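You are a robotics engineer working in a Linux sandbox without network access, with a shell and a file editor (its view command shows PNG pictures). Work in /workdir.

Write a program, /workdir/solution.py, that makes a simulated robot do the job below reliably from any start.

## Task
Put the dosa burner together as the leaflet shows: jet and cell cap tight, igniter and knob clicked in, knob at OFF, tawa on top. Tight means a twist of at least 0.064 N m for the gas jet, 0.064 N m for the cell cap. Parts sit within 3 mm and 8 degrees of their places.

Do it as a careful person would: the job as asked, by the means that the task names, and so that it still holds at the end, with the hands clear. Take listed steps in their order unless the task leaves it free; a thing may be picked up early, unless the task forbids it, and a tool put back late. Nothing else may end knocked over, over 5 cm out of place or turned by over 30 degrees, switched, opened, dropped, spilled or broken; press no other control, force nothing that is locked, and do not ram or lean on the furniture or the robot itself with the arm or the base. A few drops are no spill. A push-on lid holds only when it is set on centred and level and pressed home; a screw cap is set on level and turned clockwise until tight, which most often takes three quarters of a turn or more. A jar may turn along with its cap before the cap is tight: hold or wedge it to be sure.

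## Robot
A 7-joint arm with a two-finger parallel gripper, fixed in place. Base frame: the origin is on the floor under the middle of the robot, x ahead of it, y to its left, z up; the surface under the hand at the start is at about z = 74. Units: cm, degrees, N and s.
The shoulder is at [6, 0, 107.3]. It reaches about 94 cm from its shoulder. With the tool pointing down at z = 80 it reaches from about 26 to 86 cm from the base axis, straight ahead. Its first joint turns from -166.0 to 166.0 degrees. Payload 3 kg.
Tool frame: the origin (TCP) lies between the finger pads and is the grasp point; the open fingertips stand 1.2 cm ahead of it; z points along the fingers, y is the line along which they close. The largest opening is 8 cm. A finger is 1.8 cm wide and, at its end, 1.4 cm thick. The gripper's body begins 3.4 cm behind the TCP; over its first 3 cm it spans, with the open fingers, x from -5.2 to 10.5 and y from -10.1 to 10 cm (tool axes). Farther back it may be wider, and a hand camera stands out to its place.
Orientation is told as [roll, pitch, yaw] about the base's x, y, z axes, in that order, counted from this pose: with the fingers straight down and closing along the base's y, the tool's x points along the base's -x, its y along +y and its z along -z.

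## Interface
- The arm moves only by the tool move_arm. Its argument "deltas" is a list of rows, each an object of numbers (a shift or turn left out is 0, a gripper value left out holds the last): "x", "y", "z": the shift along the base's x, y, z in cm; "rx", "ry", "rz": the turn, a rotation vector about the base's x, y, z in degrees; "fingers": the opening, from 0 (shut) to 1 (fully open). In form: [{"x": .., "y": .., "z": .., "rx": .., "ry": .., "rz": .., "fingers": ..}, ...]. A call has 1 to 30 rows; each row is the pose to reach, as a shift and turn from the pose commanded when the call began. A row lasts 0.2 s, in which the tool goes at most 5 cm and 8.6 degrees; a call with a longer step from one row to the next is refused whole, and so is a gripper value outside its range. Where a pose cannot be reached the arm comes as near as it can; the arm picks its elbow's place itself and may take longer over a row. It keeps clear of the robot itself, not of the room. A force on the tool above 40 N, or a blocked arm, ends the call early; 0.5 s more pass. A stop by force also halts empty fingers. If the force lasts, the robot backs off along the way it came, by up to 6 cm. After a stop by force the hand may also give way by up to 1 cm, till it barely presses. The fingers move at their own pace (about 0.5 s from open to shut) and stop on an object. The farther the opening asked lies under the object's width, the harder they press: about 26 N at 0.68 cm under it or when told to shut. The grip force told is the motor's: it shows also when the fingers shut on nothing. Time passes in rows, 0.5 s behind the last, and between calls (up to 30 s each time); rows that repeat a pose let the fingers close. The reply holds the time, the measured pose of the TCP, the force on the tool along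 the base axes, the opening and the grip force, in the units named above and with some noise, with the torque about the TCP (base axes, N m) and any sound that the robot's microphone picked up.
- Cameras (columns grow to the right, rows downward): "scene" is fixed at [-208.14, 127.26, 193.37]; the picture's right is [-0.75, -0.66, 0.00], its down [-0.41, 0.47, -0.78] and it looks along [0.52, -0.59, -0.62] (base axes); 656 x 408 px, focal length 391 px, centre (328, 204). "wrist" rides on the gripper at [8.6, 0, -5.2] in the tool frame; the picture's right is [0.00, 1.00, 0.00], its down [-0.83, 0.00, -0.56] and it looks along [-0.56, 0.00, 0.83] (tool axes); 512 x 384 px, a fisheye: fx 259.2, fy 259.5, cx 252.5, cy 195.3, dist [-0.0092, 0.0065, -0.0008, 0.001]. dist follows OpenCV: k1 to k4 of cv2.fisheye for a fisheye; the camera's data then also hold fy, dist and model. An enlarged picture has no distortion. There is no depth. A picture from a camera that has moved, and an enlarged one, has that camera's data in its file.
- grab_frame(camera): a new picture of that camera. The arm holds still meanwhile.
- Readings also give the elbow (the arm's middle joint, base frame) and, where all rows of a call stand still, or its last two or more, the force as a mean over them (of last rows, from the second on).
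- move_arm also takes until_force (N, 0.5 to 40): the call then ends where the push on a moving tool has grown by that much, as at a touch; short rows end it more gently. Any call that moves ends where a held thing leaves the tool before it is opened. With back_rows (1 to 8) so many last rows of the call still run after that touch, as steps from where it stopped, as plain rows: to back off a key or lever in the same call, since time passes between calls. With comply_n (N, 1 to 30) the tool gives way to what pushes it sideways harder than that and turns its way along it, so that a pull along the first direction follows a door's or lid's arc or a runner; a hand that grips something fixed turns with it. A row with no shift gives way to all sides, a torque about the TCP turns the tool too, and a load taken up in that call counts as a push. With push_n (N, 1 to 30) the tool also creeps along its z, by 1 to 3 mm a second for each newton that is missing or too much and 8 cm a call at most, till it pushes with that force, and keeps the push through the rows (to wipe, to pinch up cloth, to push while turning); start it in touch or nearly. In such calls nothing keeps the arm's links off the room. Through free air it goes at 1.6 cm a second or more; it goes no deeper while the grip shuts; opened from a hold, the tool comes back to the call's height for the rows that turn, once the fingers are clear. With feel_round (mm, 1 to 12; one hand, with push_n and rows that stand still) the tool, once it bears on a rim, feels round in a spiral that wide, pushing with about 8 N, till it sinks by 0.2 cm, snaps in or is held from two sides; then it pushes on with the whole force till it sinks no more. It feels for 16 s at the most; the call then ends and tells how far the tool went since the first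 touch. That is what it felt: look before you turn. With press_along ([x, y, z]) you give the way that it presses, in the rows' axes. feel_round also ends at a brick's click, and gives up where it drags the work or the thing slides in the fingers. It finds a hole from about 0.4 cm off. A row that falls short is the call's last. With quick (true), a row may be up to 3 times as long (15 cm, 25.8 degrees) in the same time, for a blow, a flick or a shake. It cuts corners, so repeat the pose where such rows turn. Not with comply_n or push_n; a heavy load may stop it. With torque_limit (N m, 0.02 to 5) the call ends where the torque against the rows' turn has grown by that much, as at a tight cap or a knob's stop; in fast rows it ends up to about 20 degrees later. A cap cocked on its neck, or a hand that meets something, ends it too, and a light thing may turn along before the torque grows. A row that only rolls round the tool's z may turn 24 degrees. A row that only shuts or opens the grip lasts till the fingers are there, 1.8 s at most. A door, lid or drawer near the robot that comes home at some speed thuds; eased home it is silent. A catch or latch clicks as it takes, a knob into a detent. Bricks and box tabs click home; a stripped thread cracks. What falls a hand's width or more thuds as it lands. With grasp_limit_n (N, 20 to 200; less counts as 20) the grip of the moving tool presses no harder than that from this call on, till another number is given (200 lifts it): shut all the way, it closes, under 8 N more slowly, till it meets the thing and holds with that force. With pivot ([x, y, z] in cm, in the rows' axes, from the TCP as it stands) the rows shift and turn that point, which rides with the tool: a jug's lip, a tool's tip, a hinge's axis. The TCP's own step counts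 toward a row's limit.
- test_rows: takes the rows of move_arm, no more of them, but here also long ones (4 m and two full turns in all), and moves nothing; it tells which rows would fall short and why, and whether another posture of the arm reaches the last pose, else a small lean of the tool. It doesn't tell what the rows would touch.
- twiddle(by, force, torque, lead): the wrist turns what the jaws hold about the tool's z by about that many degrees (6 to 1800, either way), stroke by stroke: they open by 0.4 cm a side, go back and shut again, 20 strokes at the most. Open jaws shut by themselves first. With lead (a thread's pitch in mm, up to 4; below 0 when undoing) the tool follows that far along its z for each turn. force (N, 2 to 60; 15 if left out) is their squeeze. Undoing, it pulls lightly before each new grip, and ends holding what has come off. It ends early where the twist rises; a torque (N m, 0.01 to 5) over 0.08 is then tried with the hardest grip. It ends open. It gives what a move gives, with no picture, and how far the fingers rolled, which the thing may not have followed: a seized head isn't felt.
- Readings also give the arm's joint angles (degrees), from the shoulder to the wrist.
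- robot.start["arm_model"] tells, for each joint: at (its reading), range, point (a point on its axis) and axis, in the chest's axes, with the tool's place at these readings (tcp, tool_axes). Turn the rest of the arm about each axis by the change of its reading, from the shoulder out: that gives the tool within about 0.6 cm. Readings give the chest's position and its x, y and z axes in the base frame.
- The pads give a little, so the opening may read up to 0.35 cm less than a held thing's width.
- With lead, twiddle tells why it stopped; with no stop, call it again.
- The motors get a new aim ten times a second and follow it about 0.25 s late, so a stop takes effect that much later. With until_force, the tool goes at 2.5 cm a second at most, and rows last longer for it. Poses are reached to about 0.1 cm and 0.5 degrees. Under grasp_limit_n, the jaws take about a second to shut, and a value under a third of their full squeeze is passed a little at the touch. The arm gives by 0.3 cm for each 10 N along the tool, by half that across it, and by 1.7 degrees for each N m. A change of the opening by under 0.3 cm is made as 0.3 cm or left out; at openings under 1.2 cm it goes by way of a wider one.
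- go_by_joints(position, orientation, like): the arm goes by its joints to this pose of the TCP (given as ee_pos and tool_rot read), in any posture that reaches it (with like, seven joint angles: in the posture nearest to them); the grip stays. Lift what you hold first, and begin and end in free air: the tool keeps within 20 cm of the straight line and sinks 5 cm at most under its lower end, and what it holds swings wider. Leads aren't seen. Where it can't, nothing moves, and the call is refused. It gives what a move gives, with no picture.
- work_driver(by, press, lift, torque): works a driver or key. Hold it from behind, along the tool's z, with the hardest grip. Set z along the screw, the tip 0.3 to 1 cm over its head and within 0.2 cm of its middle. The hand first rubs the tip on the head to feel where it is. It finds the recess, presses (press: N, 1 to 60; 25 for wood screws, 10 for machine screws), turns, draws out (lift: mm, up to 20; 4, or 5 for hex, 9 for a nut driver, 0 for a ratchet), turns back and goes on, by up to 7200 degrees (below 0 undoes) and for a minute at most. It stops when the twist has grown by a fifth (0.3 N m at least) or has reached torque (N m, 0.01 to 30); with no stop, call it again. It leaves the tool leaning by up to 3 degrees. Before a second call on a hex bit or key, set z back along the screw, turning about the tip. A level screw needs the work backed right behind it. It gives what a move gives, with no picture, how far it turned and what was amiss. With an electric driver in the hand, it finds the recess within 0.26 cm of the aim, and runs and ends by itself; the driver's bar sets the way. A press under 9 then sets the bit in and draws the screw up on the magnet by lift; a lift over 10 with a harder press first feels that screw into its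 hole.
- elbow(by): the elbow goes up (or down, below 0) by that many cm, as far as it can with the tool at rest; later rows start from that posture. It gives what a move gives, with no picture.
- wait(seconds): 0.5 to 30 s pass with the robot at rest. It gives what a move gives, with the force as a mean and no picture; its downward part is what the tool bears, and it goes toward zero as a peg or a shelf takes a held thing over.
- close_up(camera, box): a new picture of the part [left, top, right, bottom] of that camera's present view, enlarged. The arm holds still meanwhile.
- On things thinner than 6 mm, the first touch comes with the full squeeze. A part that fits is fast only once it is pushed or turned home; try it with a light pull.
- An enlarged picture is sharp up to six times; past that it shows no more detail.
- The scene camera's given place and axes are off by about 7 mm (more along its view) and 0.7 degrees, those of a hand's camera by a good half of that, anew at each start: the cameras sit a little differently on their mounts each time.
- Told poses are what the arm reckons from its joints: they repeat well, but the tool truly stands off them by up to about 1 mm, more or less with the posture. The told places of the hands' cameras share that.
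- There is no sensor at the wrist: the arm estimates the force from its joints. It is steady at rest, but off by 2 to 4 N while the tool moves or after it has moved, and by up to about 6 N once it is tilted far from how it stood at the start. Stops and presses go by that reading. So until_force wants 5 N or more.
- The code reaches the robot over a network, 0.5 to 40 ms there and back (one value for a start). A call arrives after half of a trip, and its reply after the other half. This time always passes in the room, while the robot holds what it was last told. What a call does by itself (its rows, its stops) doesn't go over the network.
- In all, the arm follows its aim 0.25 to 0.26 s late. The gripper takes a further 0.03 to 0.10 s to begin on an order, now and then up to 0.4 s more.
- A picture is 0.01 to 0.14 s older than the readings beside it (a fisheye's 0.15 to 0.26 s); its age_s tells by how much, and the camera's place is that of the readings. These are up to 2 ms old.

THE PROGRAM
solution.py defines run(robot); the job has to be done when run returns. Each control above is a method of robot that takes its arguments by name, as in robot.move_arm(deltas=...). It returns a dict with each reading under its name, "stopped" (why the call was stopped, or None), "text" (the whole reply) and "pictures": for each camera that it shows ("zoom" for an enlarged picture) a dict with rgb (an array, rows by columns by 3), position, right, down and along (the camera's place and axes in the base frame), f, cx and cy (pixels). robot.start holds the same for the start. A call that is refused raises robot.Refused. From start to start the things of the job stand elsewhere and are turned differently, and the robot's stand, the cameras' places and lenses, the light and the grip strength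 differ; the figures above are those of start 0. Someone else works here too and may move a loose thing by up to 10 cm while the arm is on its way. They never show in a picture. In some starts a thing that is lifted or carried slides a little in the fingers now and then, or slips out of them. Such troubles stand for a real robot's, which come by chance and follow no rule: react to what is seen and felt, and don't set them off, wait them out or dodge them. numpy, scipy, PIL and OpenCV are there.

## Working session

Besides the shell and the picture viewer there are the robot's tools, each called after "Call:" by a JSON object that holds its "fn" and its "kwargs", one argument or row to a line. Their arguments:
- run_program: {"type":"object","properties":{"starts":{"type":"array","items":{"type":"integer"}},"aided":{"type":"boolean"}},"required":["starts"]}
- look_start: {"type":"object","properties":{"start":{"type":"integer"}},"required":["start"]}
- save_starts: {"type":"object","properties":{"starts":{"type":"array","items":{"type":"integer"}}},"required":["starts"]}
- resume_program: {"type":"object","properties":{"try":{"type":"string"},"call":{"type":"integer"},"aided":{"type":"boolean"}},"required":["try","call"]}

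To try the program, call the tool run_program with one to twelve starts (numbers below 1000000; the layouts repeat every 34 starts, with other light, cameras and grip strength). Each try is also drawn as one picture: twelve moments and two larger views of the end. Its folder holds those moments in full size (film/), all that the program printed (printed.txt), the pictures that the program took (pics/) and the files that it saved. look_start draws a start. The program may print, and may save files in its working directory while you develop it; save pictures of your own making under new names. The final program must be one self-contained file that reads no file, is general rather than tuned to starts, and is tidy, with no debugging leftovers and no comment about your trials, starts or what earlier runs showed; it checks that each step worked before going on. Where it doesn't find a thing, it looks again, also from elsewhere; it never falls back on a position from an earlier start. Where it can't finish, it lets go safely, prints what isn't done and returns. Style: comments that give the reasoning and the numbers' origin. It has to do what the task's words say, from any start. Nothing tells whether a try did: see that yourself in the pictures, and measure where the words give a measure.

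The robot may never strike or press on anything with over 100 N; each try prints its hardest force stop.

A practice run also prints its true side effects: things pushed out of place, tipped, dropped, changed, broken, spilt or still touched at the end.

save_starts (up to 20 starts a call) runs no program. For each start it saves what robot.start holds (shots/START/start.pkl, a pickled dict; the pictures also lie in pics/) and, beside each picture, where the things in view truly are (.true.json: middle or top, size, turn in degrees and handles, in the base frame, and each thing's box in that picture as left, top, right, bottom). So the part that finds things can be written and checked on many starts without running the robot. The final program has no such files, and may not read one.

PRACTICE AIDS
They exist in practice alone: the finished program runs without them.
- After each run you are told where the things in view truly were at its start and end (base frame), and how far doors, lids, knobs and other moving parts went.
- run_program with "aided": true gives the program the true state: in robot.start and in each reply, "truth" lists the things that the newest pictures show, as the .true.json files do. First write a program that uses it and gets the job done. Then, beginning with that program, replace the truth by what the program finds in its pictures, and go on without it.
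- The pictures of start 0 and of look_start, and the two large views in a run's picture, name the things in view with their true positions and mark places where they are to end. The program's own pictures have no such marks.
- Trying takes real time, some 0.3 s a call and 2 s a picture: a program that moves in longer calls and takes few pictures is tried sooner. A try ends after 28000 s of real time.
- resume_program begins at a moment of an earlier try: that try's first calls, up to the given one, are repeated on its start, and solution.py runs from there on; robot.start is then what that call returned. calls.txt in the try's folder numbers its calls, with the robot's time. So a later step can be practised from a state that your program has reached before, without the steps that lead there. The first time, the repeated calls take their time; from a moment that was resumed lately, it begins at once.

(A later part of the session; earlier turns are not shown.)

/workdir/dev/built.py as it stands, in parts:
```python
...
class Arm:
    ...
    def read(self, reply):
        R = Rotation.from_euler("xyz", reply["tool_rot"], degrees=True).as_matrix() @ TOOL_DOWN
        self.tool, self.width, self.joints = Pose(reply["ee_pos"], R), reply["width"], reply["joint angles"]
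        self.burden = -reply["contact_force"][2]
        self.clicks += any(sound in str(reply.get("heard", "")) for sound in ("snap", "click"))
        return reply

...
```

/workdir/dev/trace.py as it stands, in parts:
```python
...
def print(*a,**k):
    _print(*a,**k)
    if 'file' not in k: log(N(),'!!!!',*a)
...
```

```bash
cd /workdir; cat dev/src/20_shapes.py; sed -n 1,75p dev/src/30_vision.py; python3 - <<'EOF'
import ast,glob,re,collections
src=''.join(open(f).read() for f in sorted(glob.glob('dev/src/*.py')))
t=ast.parse(src); defs=set()
for n in ast.walk(t):
    if isinstance(n,(ast.FunctionDef,ast.ClassDef)): defs.add(n.name)
    elif isinstance(n,ast.Name) and isinstance(n.ctx,ast.Store): defs.add(n.id)
    elif isinstance(n,ast.Attribute) and isinstance(n.ctx,ast.Store): defs.add(n.attr)
    elif isinstance(n,ast.alias): defs.add(n.asname or n.name)
used={n.id for n in ast.walk(t) if isinstance(n,ast.Name) and isinstance(n.ctx,ast.Load)}|{n.attr for n in ast.walk(t) if isinstance(n,ast.Attribute) and isinstance(n.ctx,ast.Load)}
print('UNUSED',defs-used)
for f in ast.walk(t):
    if isinstance(f,ast.FunctionDef):
        st={n.id for n in ast.walk(f) if isinstance(n,ast.Name) and isinstance(n.ctx,ast.Store)}|{a.arg for a in f.args.args}
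        ld={n.id for n in ast.walk(f) if isinstance(n,ast.Name) and isinstance(n.ctx,ast.Load)}
        if st-ld-{'_','self'}: print(f.name,st-ld)
EOF
```

```text
# ---------------------------------------------------------------- shapes

class Lathe:
    """A turned solid given by its (radius, height) outline; each corner is a visible rim."""
    CELL = 0.025

    def __init__(self, outline, plain=()):
        self.outline = np.array(outline, float)
        self.rims = [c for i, c in enumerate(self.outline) if c[0] > 0 and i not in plain]
        self.low = self.outline[:, 1].min()
        cells = (self.outline - [0, self.low]) / self.CELL + 2
        cells[self.outline[:, 0] == 0, 0] = 0
        mask = np.zeros(cells.max(0).astype(int)[::-1] + 4, np.uint8)
        cv2.fillPoly(mask, [np.round(cells).astype(np.int32)], 1)
        self.mask = cv2.erode(mask, np.ones((3, 3), np.uint8)) > 0   # so a rim never hides itself

    def holds(self, q):
        col = np.hypot(q[..., 0], q[..., 1]) / self.CELL + 2.5
        row = (q[..., 2] - self.low) / self.CELL + 2.5
        rows, cols = self.mask.shape
        return self.mask[np.clip(row, 0, rows - 1).astype(int), np.clip(col, 0, cols - 1).astype(int)]

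    def edges(self, eye, gap):
        """Points and tangents of the rims, and of the two flanks as seen from the eye."""
        out = []
        for r, z in self.rims:
            a = np.linspace(0, 2 * np.pi, int(np.clip(2 * np.pi * r / gap, 8, 90)), endpoint=False)
            out.append((np.c_[r * np.cos(a), r * np.sin(a), 0 * a + z], np.c_[-np.sin(a), np.cos(a), 0 * a]))
        for (r0, z0), (r1, z1) in zip(self.outline[:-1], self.outline[1:]):
            if z1 - z0 > 0.4 and abs(r1 - r0) < 0.1 and np.hypot(*eye[:2]) > 1.2 * r0 > 0:
                for side in (-1, 1):
                    a = np.arctan2(eye[1], eye[0]) + side * np.arccos(r0 / np.hypot(*eye[:2]))
                    c, s = np.cos(a), np.sin(a)
                    out.append(segment((r0 * c, r0 * s, z0), (r1 * c, r1 * s, z1), gap))
        return out

    def skin(self):
        """Circles through all corners, and between them closely enough that no finger fits through."""
        steps = [np.linspace(a, b, int(np.linalg.norm(b - a) / 1.2) + 1, endpoint=False)
                 for a, b in zip(self.outline, np.roll(self.outline, -1, axis=0))]
        return np.concatenate([dots(r, z, int(2 * np.pi * r / 0.35) + 1) for r, z in np.concatenate(steps)])


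class Block:
    """A box between two corners; its twelve edges are visible unless it is plain."""

    def __init__(self, low, high, plain=False):
        self.low, self.high, self.plain = np.array(low, float), np.array(high, float), plain

    def holds(self, q):
        return np.all((q > self.low + 0.02) & (q < self.high - 0.02), axis=-1)

    def edges(self, eye, gap):
        out = []
        for k in range(0 if self.plain else 3):
            for i in (0, 1):
                for j in (0, 1):
                    a = np.where(np.roll([0, i, j], k), self.high, self.low)
                    b = np.where(np.roll([1, i, j], k), self.high, self.low)
                    out.append(segment(a, b, gap))
        return out

    def skin(self):
        return np.concatenate([points for points, _ in Block(self.low, self.high).edges(UP, 0.35)])


class Line:
    """An edge that hides nothing: a print on a face, or the rim of a flat sheet."""

    def __init__(self, corners):
        self.corners = np.array(corners, float)

    def holds(self, points):
        return np.zeros(points.shape[:-1], bool)

    def edges(self, eye, gap):
        return [segment(a, b, gap) for a, b in zip(self.corners[:-1], self.corners[1:])]

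    def skin(self):
        return self.corners


class Placed:
    """A solid at a pose within a larger shape. A shape is a list of solids."""

    def __init__(self, solid, at):
        self.solid, self.at, self.back = solid, at, at.inv()

    def holds(self, points):
        return self.solid.holds(self.back(points))

    def edges(self, eye, gap):
        return [(self.at(p), t @ self.at.R.T) for p, t in self.solid.edges(self.back(eye), gap)]

    def skin(self):
        return self.at(self.solid.skin())


def segment(a, b, gap):
    a, b = np.array(a, float), np.array(b, float)
    n = int(np.clip(np.linalg.norm(b - a) / gap, 1, 40))
    return a + np.outer((np.arange(n) + 0.5) / n, b - a), np.tile(unit(b - a), (n, 1))


def dots(radius, z, count=12):
    a = np.linspace(0, 2 * np.pi, count, endpoint=False)
    return np.c_[radius * np.cos(a), radius * np.sin(a), 0 * a + z]


def loop(corners):
    return Line([*corners, corners[0]])


def rectangle(half_x, half_y):
    return loop([(x * half_x, y * half_y, 0) for x, y in ((1, 1), (-1, 1), (-1, -1), (1, -1))])


def skin_of(shape):
    return np.concatenate([solid.skin() for solid in shape])


def inside(shape, points):
    return np.any([solid.holds(points) for solid in shape], axis=0)


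# ---------------------------------------------------------------- fitting shapes to pictures

class View:
    """A wrist picture with its camera. mount is the correction of the told camera place:
    a turn (degrees) and a shift (cm), both in the camera's own axes."""

    def __init__(self, picture, mount, tool, width, tint=(0, 0)):
        self.data, self.rgb, self.tool, self.width, self.tint = picture, picture["rgb"], tool, width, tint
        self.gradients = {}
        u, _, vt = np.linalg.svd(np.column_stack([picture[k] for k in ("right", "down", "along")]))
        self.told = Pose(picture["position"], u @ vt)
        self.fisheye = picture.get("model") == "fisheye"
        self.focal = np.array([picture["f"], picture.get("fy", picture["f"])])
        self.centre = np.array([picture["cx"], picture["cy"]])
        self.remount(mount)
        # On a log scale an edge is as strong in shade as in light; the offset tames dark grain.
        self.log = cv2.GaussianBlur(np.log(self.rgb.astype(np.float32) + 25), (0, 0), 0.7 if self.fisheye else 1.2)

    def remount(self, mount):
        self.camera = self.told @ Pose(mount[3:], from_rotvec(mount[:3]))

    def project(self, points):
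        q = (np.asarray(points) - self.camera.p) @ self.camera.R
        if not self.fisheye:
            return self.centre + self.focal * q[..., :2] / np.maximum(q[..., 2:], 0.1)
        return self.centre + self.focal * fisheye_map(q, self.data["dist"])

    def pixels_per_cm(self, point):
        return self.focal[0] / np.linalg.norm(point - self.camera.p)

    def covers(self, uv, margin=2):
        rows, cols = self.rgb.shape[:2]
        ok = np.all((uv > margin) & (uv < np.array([cols, rows]) - 1 - margin), axis=-1)
        return ok & (np.linalg.norm(uv - self.centre, axis=-1) < FISHEYE_RIM) if self.fisheye else ok

    def shows(self, points, margin=2):
        return self.covers(self.project(points), margin) & ~self.behind_hand(points)

    def behind_hand(self, points):
        """Which points the fingers or the palm hide."""
        back = self.tool.inv()
        eye = back(self.camera.p)
        ray = back(points) - eye
        hidden = np.zeros(points.shape[:-1], bool)
        for low, high in hand_boxes(self.width):
            a, b = (low - eye) / (ray + 1e-9), (high - eye) / (ray + 1e-9)
            enter, leave = np.minimum(a, b).max(-1), np.maximum(a, b).min(-1)
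            hidden |= (enter < leave) & (enter < 1) & (leave > 0)
        return hidden

    def sample(self, image, uv):
        uv = uv.astype(np.float32)
        flat = uv.reshape(-1, uv.shape[-2], 2)
        out = cv2.remap(image, flat[..., 0], flat[..., 1], cv2.INTER_LINEAR, borderMode=cv2.BORDER_REPLICATE)
        return out.reshape(uv.shape[:-1] + image.shape[2:])

    def colours(self, points):
        r, g, b = np.moveaxis(self.sample(self.log, self.project(points)), -1, 0)
        return np.stack([r - g - self.tint[0], b - g - self.tint[1], (r + g + b) / 3 - MID_GREY], axis=-1)

    def slopes(self, blur):
        """Both gradients after a blur (px), scaled so that a step reads about its height."""
        blur = max(1, round(blur))
        if blur not in self.gradients:
            soft = cv2.GaussianBlur(self.log, (0, 0), blur) * (2.5 * blur / 8)
            self.gradients[blur] = cv2.Sobel(soft, -1, 1, 0), cv2.Sobel(soft, -1, 0, 1)
        return self.gradients[blur]


FISHEYE_RIM = 270       # px from the centre; the lens darkens beyond
MID_GREY = 4.9          # the log level at which the exposure keeps a picture's median


def fisheye_map(q, k):
UNUSED {'__init__', '__matmul__', 'run', '_', '__call__'}
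edges {'eye'}
edges {'eye'}
```

```bash
cd /workdir && wc -l dev/src/*.py && awk 'length>120{print FILENAME":"FNR": "$0}' dev/src/*.py
```

```text
    80 dev/src/10_head.py
   125 dev/src/20_shapes.py
   158 dev/src/25_parts.py
   195 dev/src/30_vision.py
   287 dev/src/35_search.py
   226 dev/src/50_arm.py
   204 dev/src/55_room.py
   394 dev/src/60_job.py
   535 dev/src/70_work.py
  2204 total
dev/src/30_vision.py:84:     for inner, outer, back, front, half in ((0, 1.5, -0.9, 1.2, 1.0), (0.7, 2.1, -1.7, -0.6, 1.1), (1.3, 2.9, -3.4, -1.5, 1.2)):
dev/src/35_search.py:247:     found = [best_shift(view, landmarks + SHEET, pose @ level((0, 0, 0), flip + twist) @ Pose((0, half - SHEET_BACK, 0)),
dev/src/55_room.py:165:                                  cost=grasp.cost + abs(shift) + abs(skew) / 25 + abs(lean) / 10 + cost_of_roll * abs(roll))
dev/src/55_room.py:190:                [other for way in ends for other in eased(name, pose, way, (0,), (0,), 0.6)]    # a high pad misses its end
dev/src/60_job.py:81:         return next((pose.raised(z - low) for z in (TABLE_Z, BOARD_Z, SHEET_Z) if abs(z - low) < 0.25 and not in_holder), pose)
dev/src/60_job.py:110:             if cost < best[0] and all(reachable(side) and clearance(side, FULL_WIDTH, points) > 1.2 for side in stereo(tool, 3)):
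dev/src/60_job.py:382:                 if score > 0.15 and np.linalg.norm(new.p - pose.p) < 14 and judged([view], name, new, others).merit > old + 0.1:
dev/src/70_work.py:54:             rest = 0 if pose.tilt < rights_itself else 90 if abs(pose.tilt - 90) < 12 else 180 if pose.tilt > 168 else None
dev/src/70_work.py:56:             askew = abs(wrap(foot_bearing(pose) - azimuth(spot) - 16, 360 if name in LONG else 180)) if rest == 90 else 0
dev/src/70_work.py:58:                 no_gain = (there and abs(rest - now.tilt) < 20) + self.turns.count((name, quarters(now), quarters(pose)))
dev/src/70_work.py:120:             cost += 1.5 * sum(np.linalg.norm(tool.p - other.p) < 1 and np.linalg.norm(to_rotvec(tool.R @ other.R.T)) < 20
dev/src/70_work.py:221:         away = unit((pose(middle_of(name)) - wall) * (1, 1, 0)) if walled and bench.over_sheet(low, 0.8).any() else 0 * UP
dev/src/70_work.py:345:             if name in PITCH_MM and (held.tilt < 176.5 or abs(held.p[0]) > 0.15 or held.p[2] > TIP + HOLDS[name][0] + 0.35):
```

```bash
cd /workdir && cat dev/src/10_head.py dev/src/20_shapes.py dev/src/25_parts.py
```

```text
"""Assemble the dosa burner in the order of its leaflet."""
from collections import Counter
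from contextlib import suppress
from itertools import product
from typing import NamedTuple

import cv2
import numpy as np
from scipy.optimize import least_squares
from scipy.spatial import cKDTree
from scipy.spatial.transform import Rotation

UP = np.array([0.0, 0.0, 1.0])
TOOL_DOWN = np.diag([-1.0, 1.0, -1.0])      # tool axes at roll = pitch = yaw = 0


def turn(axis, degrees):
    """Rotation matrix about 'x', 'y', 'z' or about a vector."""
    axis = np.eye(3)["xyz".index(axis)] if isinstance(axis, str) else unit(axis)
    return Rotation.from_rotvec(axis * degrees, degrees=True).as_matrix()


def from_rotvec(degrees):
    return Rotation.from_rotvec(degrees, degrees=True).as_matrix()


def to_rotvec(matrix):
    return Rotation.from_matrix(matrix).as_rotvec(degrees=True)


def unit(v):
    v = np.asarray(v, float)
    return v / (np.linalg.norm(v, axis=-1, keepdims=True) + 1e-12)


def wrap(angle, period=360.0):
    return (angle + period / 2) % period - period / 2


def bearing(v):
    return float(np.degrees(np.arctan2(v[1], v[0])))


def angle_between(a, b):
    return float(np.degrees(np.arccos(np.clip(unit(a) @ unit(b), -1, 1))))


class Pose:
    """A place p and axes R; calling it maps local points into the parent frame."""

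    def __init__(self, p=(0, 0, 0), R=np.eye(3)):
        self.p, self.R = np.array(p, float), np.array(R, float)

    def __call__(self, points):
        return np.asarray(points, float) @ self.R.T + self.p

    def __matmul__(self, other):
        return Pose(self(other.p), self.R @ other.R)

    def inv(self):
        return Pose(-self.R.T @ self.p, self.R.T)

    def moved(self, shift):
        return Pose(self.p + shift, self.R)

    def raised(self, height):
        return self.moved(UP * height)

    @property
    def yaw(self):
        return bearing(self.R[:, 0])

    @property
    def tilt(self):
        return angle_between(self.R[:, 2], UP)


def level(p, yaw=0.0):
    return Pose(p, turn("z", yaw))


# ---------------------------------------------------------------- shapes

class Lathe:
    """A turned solid given by its (radius, height) outline; each corner is a visible rim."""
    CELL = 0.025

    def __init__(self, outline, plain=()):
        self.outline = np.array(outline, float)
        self.rims = [c for i, c in enumerate(self.outline) if c[0] > 0 and i not in plain]
        self.low = self.outline[:, 1].min()
        cells = (self.outline - [0, self.low]) / self.CELL + 2
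        cells[self.outline[:, 0] == 0, 0] = 0
        mask = np.zeros(cells.max(0).astype(int)[::-1] + 4, np.uint8)
        cv2.fillPoly(mask, [np.round(cells).astype(np.int32)], 1)
        self.mask = cv2.erode(mask, np.ones((3, 3), np.uint8)) > 0   # so a rim never hides itself

    def holds(self, q):
        col = np.hypot(q[..., 0], q[..., 1]) / self.CELL + 2.5
        row = (q[..., 2] - self.low) / self.CELL + 2.5
        rows, cols = self.mask.shape
        return self.mask[np.clip(row, 0, rows - 1).astype(int), np.clip(col, 0, cols - 1).astype(int)]

    def edges(self, eye, gap):
        """Points and tangents of the rims, and of the two flanks as seen from the eye."""
        out = []
        for r, z in self.rims:
            a = np.linspace(0, 2 * np.pi, int(np.clip(2 * np.pi * r / gap, 8, 90)), endpoint=False)
            out.append((np.c_[r * np.cos(a), r * np.sin(a), 0 * a + z], np.c_[-np.sin(a), np.cos(a), 0 * a]))
        for (r0, z0), (r1, z1) in zip(self.outline[:-1], self.outline[1:]):
            if z1 - z0 > 0.4 and abs(r1 - r0) < 0.1 and np.hypot(*eye[:2]) > 1.2 * r0 > 0:
                for side in (-1, 1):
                    a = np.arctan2(eye[1], eye[0]) + side * np.arccos(r0 / np.hypot(*eye[:2]))
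                    c, s = np.cos(a), np.sin(a)
                    out.append(segment((r0 * c, r0 * s, z0), (r1 * c, r1 * s, z1), gap))
        return out

    def skin(self):
        """Circles through all corners, and between them closely enough that no finger fits through."""
        steps = [np.linspace(a, b, int(np.linalg.norm(b - a) / 1.2) + 1, endpoint=False)
                 for a, b in zip(self.outline, np.roll(self.outline, -1, axis=0))]
        return np.concatenate([dots(r, z, int(2 * np.pi * r / 0.35) + 1) for r, z in np.concatenate(steps)])


class Block:
    """A box between two corners; its twelve edges are visible unless it is plain."""

    def __init__(self, low, high, plain=False):
        self.low, self.high, self.plain = np.array(low, float), np.array(high, float), plain

    def holds(self, q):
        return np.all((q > self.low + 0.02) & (q < self.high - 0.02), axis=-1)

    def edges(self, eye, gap):
        out = []
        for k in range(0 if self.plain else 3):
            for i in (0, 1):
                for j in (0, 1):
                    a = np.where(np.roll([0, i, j], k), self.high, self.low)
                    b = np.where(np.roll([1, i, j], k), self.high, self.low)
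                    out.append(segment(a, b, gap))
        return out

    def skin(self):
        return np.concatenate([points for points, _ in Block(self.low, self.high).edges(UP, 0.35)])


class Line:
    """An edge that hides nothing: a print on a face, or the rim of a flat sheet."""

    def __init__(self, corners):
        self.corners = np.array(corners, float)

    def holds(self, points):
        return np.zeros(points.shape[:-1], bool)

    def edges(self, eye, gap):
        return [segment(a, b, gap) for a, b in zip(self.corners[:-1], self.corners[1:])]

    def skin(self):
        return self.corners


class Placed:
    """A solid at a pose within a larger shape. A shape is a list of solids."""

    def __init__(self, solid, at):
        self.solid, self.at, self.back = solid, at, at.inv()

    def holds(self, points):
        return self.solid.holds(self.back(points))

    def edges(self, eye, gap):
        return [(self.at(p), t @ self.at.R.T) for p, t in self.solid.edges(self.back(eye), gap)]

    def skin(self):
        return self.at(self.solid.skin())


def segment(a, b, gap):
    a, b = np.array(a, float), np.array(b, float)
    n = int(np.clip(np.linalg.norm(b - a) / gap, 1, 40))
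    return a + np.outer((np.arange(n) + 0.5) / n, b - a), np.tile(unit(b - a), (n, 1))


def dots(radius, z, count=12):
    a = np.linspace(0, 2 * np.pi, count, endpoint=False)
    return np.c_[radius * np.cos(a), radius * np.sin(a), 0 * a + z]


def loop(corners):
    return Line([*corners, corners[0]])


def rectangle(half_x, half_y):
    return loop([(x * half_x, y * half_y, 0) for x, y in ((1, 1), (-1, 1), (-1, -1), (1, -1))])


def skin_of(shape):
    return np.concatenate([solid.skin() for solid in shape])


def inside(shape, points):
    return np.any([solid.holds(points) for solid in shape], axis=0)


# Sizes in cm, measured on enlarged side and top views. Each part has its origin in the middle
# of its foot and z up. The body's origin is on its top sheet under the burner's axis, with
# y towards the igniter's socket.
TABLE_Z, BOARD_Z, SHEET_Z = 74.0, 75.0, 81.25
SOCKET_XY, TUBE_XY, STEM_XY = (0.0, 4.25), (-7.2, -12.33), (7.2, -12.33)
MARKS = np.array([(*xy, 0) for xy in (SOCKET_XY, TUBE_XY, STEM_XY)])
SHEET_X, SHEET_FRONT, SHEET_BACK, CORNER = 12.0, -16.0, 10.95, 2.5       # the last is a radius

BOSS = [Lathe([(0, 0), (2.45, 0), (2.45, 0.4), (2.3, 0.56), (1.2, 0.56), (1.2, 1.39), (1.05, 1.56),
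               (0.3, 1.56), (0.3, 2.1), (0.2, 2.24), (0, 2.24)])]
SOCKET = [Placed(Lathe([(0, 0), (0.69, 0), (0.69, 0.95), (0.39, 1.0), (0.33, 0.92), (0.33, 0.05), (0, 0.05)],
                       plain=(5,)), Pose((*SOCKET_XY, 0)))]
TUBE = [Placed(Lathe([(0.75, 0), (1.05, 0), (1.05, 0.65), (0.81, 0.69), (0.75, 0.58)], plain=(0,)),
               Pose((*TUBE_XY, 0)))]
STEM = [Placed(Lathe([(0, 0), (0.8, 0), (0.8, 0.13), (0.3, 0.17), (0.3, 0.86), (0.2, 0.98), (0, 0.98)]),
               Pose((*STEM_XY, 0)))]
CASE = [Block((-SHEET_X, SHEET_FRONT, TABLE_Z - SHEET_Z), (SHEET_X, SHEET_BACK, -0.15), plain=True)]
SHEET = [Line([(x, SHEET_FRONT + CORNER, -0.1), (x, SHEET_BACK - CORNER, -0.1)]) for x in (-SHEET_X, SHEET_X)] + \
        [Line([(CORNER - SHEET_X, y, -0.1), (SHEET_X - CORNER, y, -0.1)]) for y in (SHEET_FRONT, SHEET_BACK)]
HANDLE = Pose((14.2, 0, 2.1), turn("y", 81.5))

SHAPES = {
    "jet": [Lathe([(0, 0.9), (0.33, 0.9), (0.38, 0), (0.68, 0), (0.765, 0.08), (0.76, 1.25), (0.63, 1.25),
                   (0.35, 1.49), (0, 1.56)], plain=(1, 3, 7))],
    "pan": [Lathe([(2.5, 0), (7.8, 0), (7.8, 0.6), (7.43, 0.57), (7.4, 0.3), (2.87, 0.3), (2.85, 1.33), (2.5, 1.31)]),
            loop(dots(0.83, 0.3, 24) + (*SOCKET_XY, 0))],
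    "igniter": [Lathe([(0, 0), (0.21, 0), (0.29, 0.1), (0.29, 0.9), (0.6, 0.9), (0.6, 2.65), (0.45, 2.8), (0.11, 2.8),
                       (0.11, 3.4), (0, 3.4)])],
    "cup": [Lathe([(1.26, 0), (2.0, 0.08), (2.0, 1.5), (2.9, 1.5), (2.9, 2.6), (2.23, 2.56), (2.2, 1.9),
                   (1.27, 1.86)])],
    "ring": [Lathe([(1.48, 0.05), (2.0, 0), (2.15, 0.78), (2.95, 0.78), (2.95, 1.68), (1.53, 1.69)])],
    "top": [Lathe([(0, 0), (1.45, 0), (1.45, 0.6), (2.1, 0.6), (2.1, 1.3), (1.2, 1.5), (0, 1.6)], plain=(5,))],
    "cell": [Lathe([(0, 0), (0.7, 0), (0.7, 3.6), (0.7, 4.85), (0.26, 4.9), (0.26, 5.0), (0, 5.0)], plain=(4,))],
    "cap": [Lathe([(0, 1.5), (1.1, 1.5), (1.12, 0), (1.42, 0.03), (1.41, 1.74), (1.355, 1.78), (0, 1.78)], plain=(1,))],
    "knob": [Lathe([(0, 0), (1.78, 0), (1.79, 0.85), (1.68, 0.9), (0, 0.9)]),
             Block((-0.56, -1.66, 1.0), (0.56, 1.66, 2.42)),
             Placed(rectangle(0.1, 0.56), Pose((0, 0.91, 2.51)))],
    "stand": [Lathe([(8.1, 0), (8.8, 0), (8.8, 0.7), (8.1, 0.7)])] +
             [Placed(Block(low, high), level((0, 0, 0), yaw)) for yaw in (45, 135, 225, 315)
              for low, high in (((3.65, -0.3, 4.7), (8.8, 0.3, 5.95)), ((8.1, -0.33, 0.7), (8.8, 0.33, 4.7)))],
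    "tawa": [Lathe([(0, 0), (6, 0), (11.5, 0.85), (0, 0.85)], plain=(1,)),
             Placed(Lathe([(0, 0), (1.05, 0), (1.22, 1.2), (1.25, 9.3), (0.8, 10.7), (0, 10.7)], plain=(2, 3)), HANDLE),
             Block((11.5, -1.1, 1.0), (14.2, 1.1, 1.5), plain=True)],
}

SKINS = {name: skin_of(shape) for name, shape in SHAPES.items()}
BODY = BOSS + SOCKET + TUBE + STEM
# The parts are laid out on a board to either side of the body: about which x, and its half sizes.
BOARDS = ((30, (12.5, 19.5)), (-30, (14.3, 18.4)))
LEAFLET_Y = 25.0        # it stands behind the body and the right board
# The wooden holders that are fixed to the boards for the two long parts.
HOLDERS = {"igniter": [Lathe([(0.33, 0), (1.0, 0), (1.0, 1.2), (0.33, 1.2)], plain=(0,))],
           "cell": [Lathe([(0.75, 0), (1.25, 0), (1.25, 1.2), (0.75, 1.2)], plain=(0,))]}


# A colour is log(red / green), log(blue / green) and log brightness against mid grey, then the
# spread of the first two and of the last. They are measured with the steel sheet taken as neutral.
BRASS, RED, BLUE = (0.18, -0.65, 0.05, 0.13, 0.5), (0.7, 0, 0.1, 0.28, 0.7), (-0.12, 0.4, -0.6, 0.2, 0.5)
WHITE, ZINC, DARK = (0.02, -0.02, 0.45, 0.1, 0.45), (0.02, -0.02, 0, 0.06, 0.4), (0, 0.03, -0.35, 0.06, 0.4)
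ENAMEL, IRON, BLACK = (-0.05, 0.02, -0.35, 0.05, 0.5), (0.05, 0, -0.4, 0.05, 0.4), (0.03, -0.01, -0.8, 0.09, 0.4)
TEAK, STEEL, MARK = (0.36, -0.22, -0.1, 0.08, 0.5), (0, 0, 0.25, 0.08, 0.35), (0, 0, 0.2, 0.12, 0.6)
WOOD, CLOTH = (0.21, -0.25, 0, 0.08, 0.6), (-0.13, -0.07, 0, 0.06, 0.6)

# Points inside each part, which from any side show its colour.
PAINT = {
    "jet": [(BRASS, dots(0.4, 0.7))],
    "pan": [(ENAMEL, np.r_[dots(3.4, 0.2), dots(6.5, 0.2)])],
    "igniter": [(WHITE, np.r_[dots(0.2, 1.4, 4), dots(0.2, 2.3, 4)])],
    "cup": [(ZINC, np.r_[dots(2.55, 2.2), dots(1.65, 1.2)])],
    "ring": [(BRASS, dots(2.2, 1.3))],
    "top": [(DARK, np.r_[dots(0.5, 1.0), dots(1.6, 1.0)])],
    "cell": [(BLUE, np.r_[dots(0.3, 0.7, 4), dots(0.3, 1.3, 4)])],
    "cap": [(RED, dots(0.9, 1.0))],
    "knob": [(BLACK, np.r_[dots(1.3, 0.5), [(0, -0.7, 2.5), (0, -1.2, 2.5)]]),
             (MARK, np.array([(0, 0.7, 2.5), (0, 1.2, 2.5)]))],
    "stand": [(BLACK, np.r_[dots(8.45, 0.35, 24), dots(6, 5.4, 8)[1::2], dots(4.5, 5.4, 8)[1::2]])],
    "tawa": [(IRON, np.r_[dots(5, 0.6), dots(10, 0.8)]), (TEAK, HANDLE([(0, 0, z) for z in (2, 4, 6, 8)])),
             (IRON, np.array([(12.2, 0, 1.3), (12.8, 0, 1.3), (13.4, 0, 1.3)]))],
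}
# From above each part is a patch of its first colour: inner radius, outer radius, height.
PATCH = {"jet": (0, 0.7, 0.7), "pan": (3, 7.5, 0.3), "igniter": (0, 0.6, 0.8), "cup": (1.5, 2.8, 2.2),
         "ring": (1.7, 2.8, 1.3), "top": (0, 2.0, 1.0), "cell": (0, 0.6, 1.6), "cap": (0, 1.3, 1.2),
         "knob": (0, 1.7, 1.0), "stand": (8.1, 8.8, 0.35), "tawa": (0, 11, 0.8)}
# Parts that are not round: after how many degrees they look the same, and a fine enough search step.
PERIOD = {"pan": (360, 5), "knob": (360, 12), "stand": (90, 2.5), "tawa": (360, 3)}
LONG = ("igniter", "cell")          # they stand only in a holder
WIDE = ("pan", "stand", "tawa")     # too wide to tumble over in a short fall


class Seat(NamedTuple):
    """Where a part belongs, in the body's frame. Heights are those of its foot above the sheet."""
    xy: tuple
    home: float         # when it is fully home
    entry: float        # when it first meets what takes it
    let_go: float       # when it is in far enough to be let go
    yaw: float = 0.0


# In the leaflet's order. The heights come from the sizes above and from touching down on each seat.
# The knob's mark is its y, and OFF is printed on the body's y side of the stem. The leaflet's view
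# from above has the tawa's handle 39 degrees off the body's x.
SEATS = {"jet": Seat((0, 0), 1.56, 2.24, 1.88), "pan": Seat((0, 0), 0, 1.0, 0.05),
         "igniter": Seat(SOCKET_XY, 0.05, 1.0, 0.4), "cup": Seat((0, 0), 0.55, 1.56, 0.6),
         "ring": Seat((0, 0), 2.45, 3.15, 2.5), "top": Seat((0, 0), 3.55, 4.15, 3.75),
         "cell": Seat(TUBE_XY, -3.65, 0.7, -2.4), "cap": Seat(TUBE_XY, 0, 0.7, 0.45),
         "knob": Seat(STEM_XY, 0.17, 1.0, 0.3), "stand": Seat((0, 0), 0, 0.6, 0.05),
         "tawa": Seat((0, 0), 5.95, 5.95, 6.0, -39)}
PITCH_MM = {"jet": 1.0, "cap": 1.5}     # the screwed parts and how far they sink in a turn
CLICKED = {"igniter": (2.8, 0.6), "knob": (2.45, 0.0)}     # height of the face to press, finger opening for it

# How each upright part is held: the fingertips' height above its foot, and the opening when shut on it.
# The heights leave the fingers just clear of what is round the seat.
HOLDS = {"jet": (0.25, 1.5), "pan": (0.45, 5.67), "igniter": (1.3, 1.08), "cup": (1.4, 5.74), "ring": (0.65, 5.81),
         "top": (0.5, 4.09), "cell": (3.4, 1.33), "cap": (0.4, 2.73), "knob": (1.35, 1.15), "stand": (3.85, 0.59),
         "tawa": (0.15, 2.2)}
KNOB_BASE = (0.12, 3.55)        # a knob that has fallen over is taken by its round base, not by its bar
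# With the hand at 45 degrees to a slim part, the pads touch it well above their lowest corner.
SIDE_TIPS = {"jet": 0.12, "igniter": 1.0, "cell": 2.45}


def middle_of(name):
    """The point of a part's axis halfway up its turned solid."""
    return UP * SHAPES[name][0].outline[:, 1].max() / 2


def radius_of(name):
    return SHAPES[name][0].outline[:, 0].max()


def waist_of(name):
    """The height of the middle of a part's widest band."""
    r, z = SHAPES[name][0].outline.T
    band = z[r > r.max() - 0.1]
    return (band.min() + band.max()) / 2


def skin(name, pose):
    return pose(SKINS[name])


def ground_under(name, pose):
    """The spot under a part's middle at the height of its lowest point."""
    return np.r_[pose(middle_of(name))[:2], skin(name, pose)[:, 2].min()]


def stood(name, pose, spot):
    """The part, turned as in the pose, resting on a spot."""
    return pose.moved(spot - ground_under(name, pose))


def tipped(tilt, yaw):
    """Tipped so that the foot points along yaw."""
    return Pose(R=turn("z", yaw) @ turn("y", -tilt))


def foot_bearing(pose):
    return bearing(-pose.R[:, 2])
```

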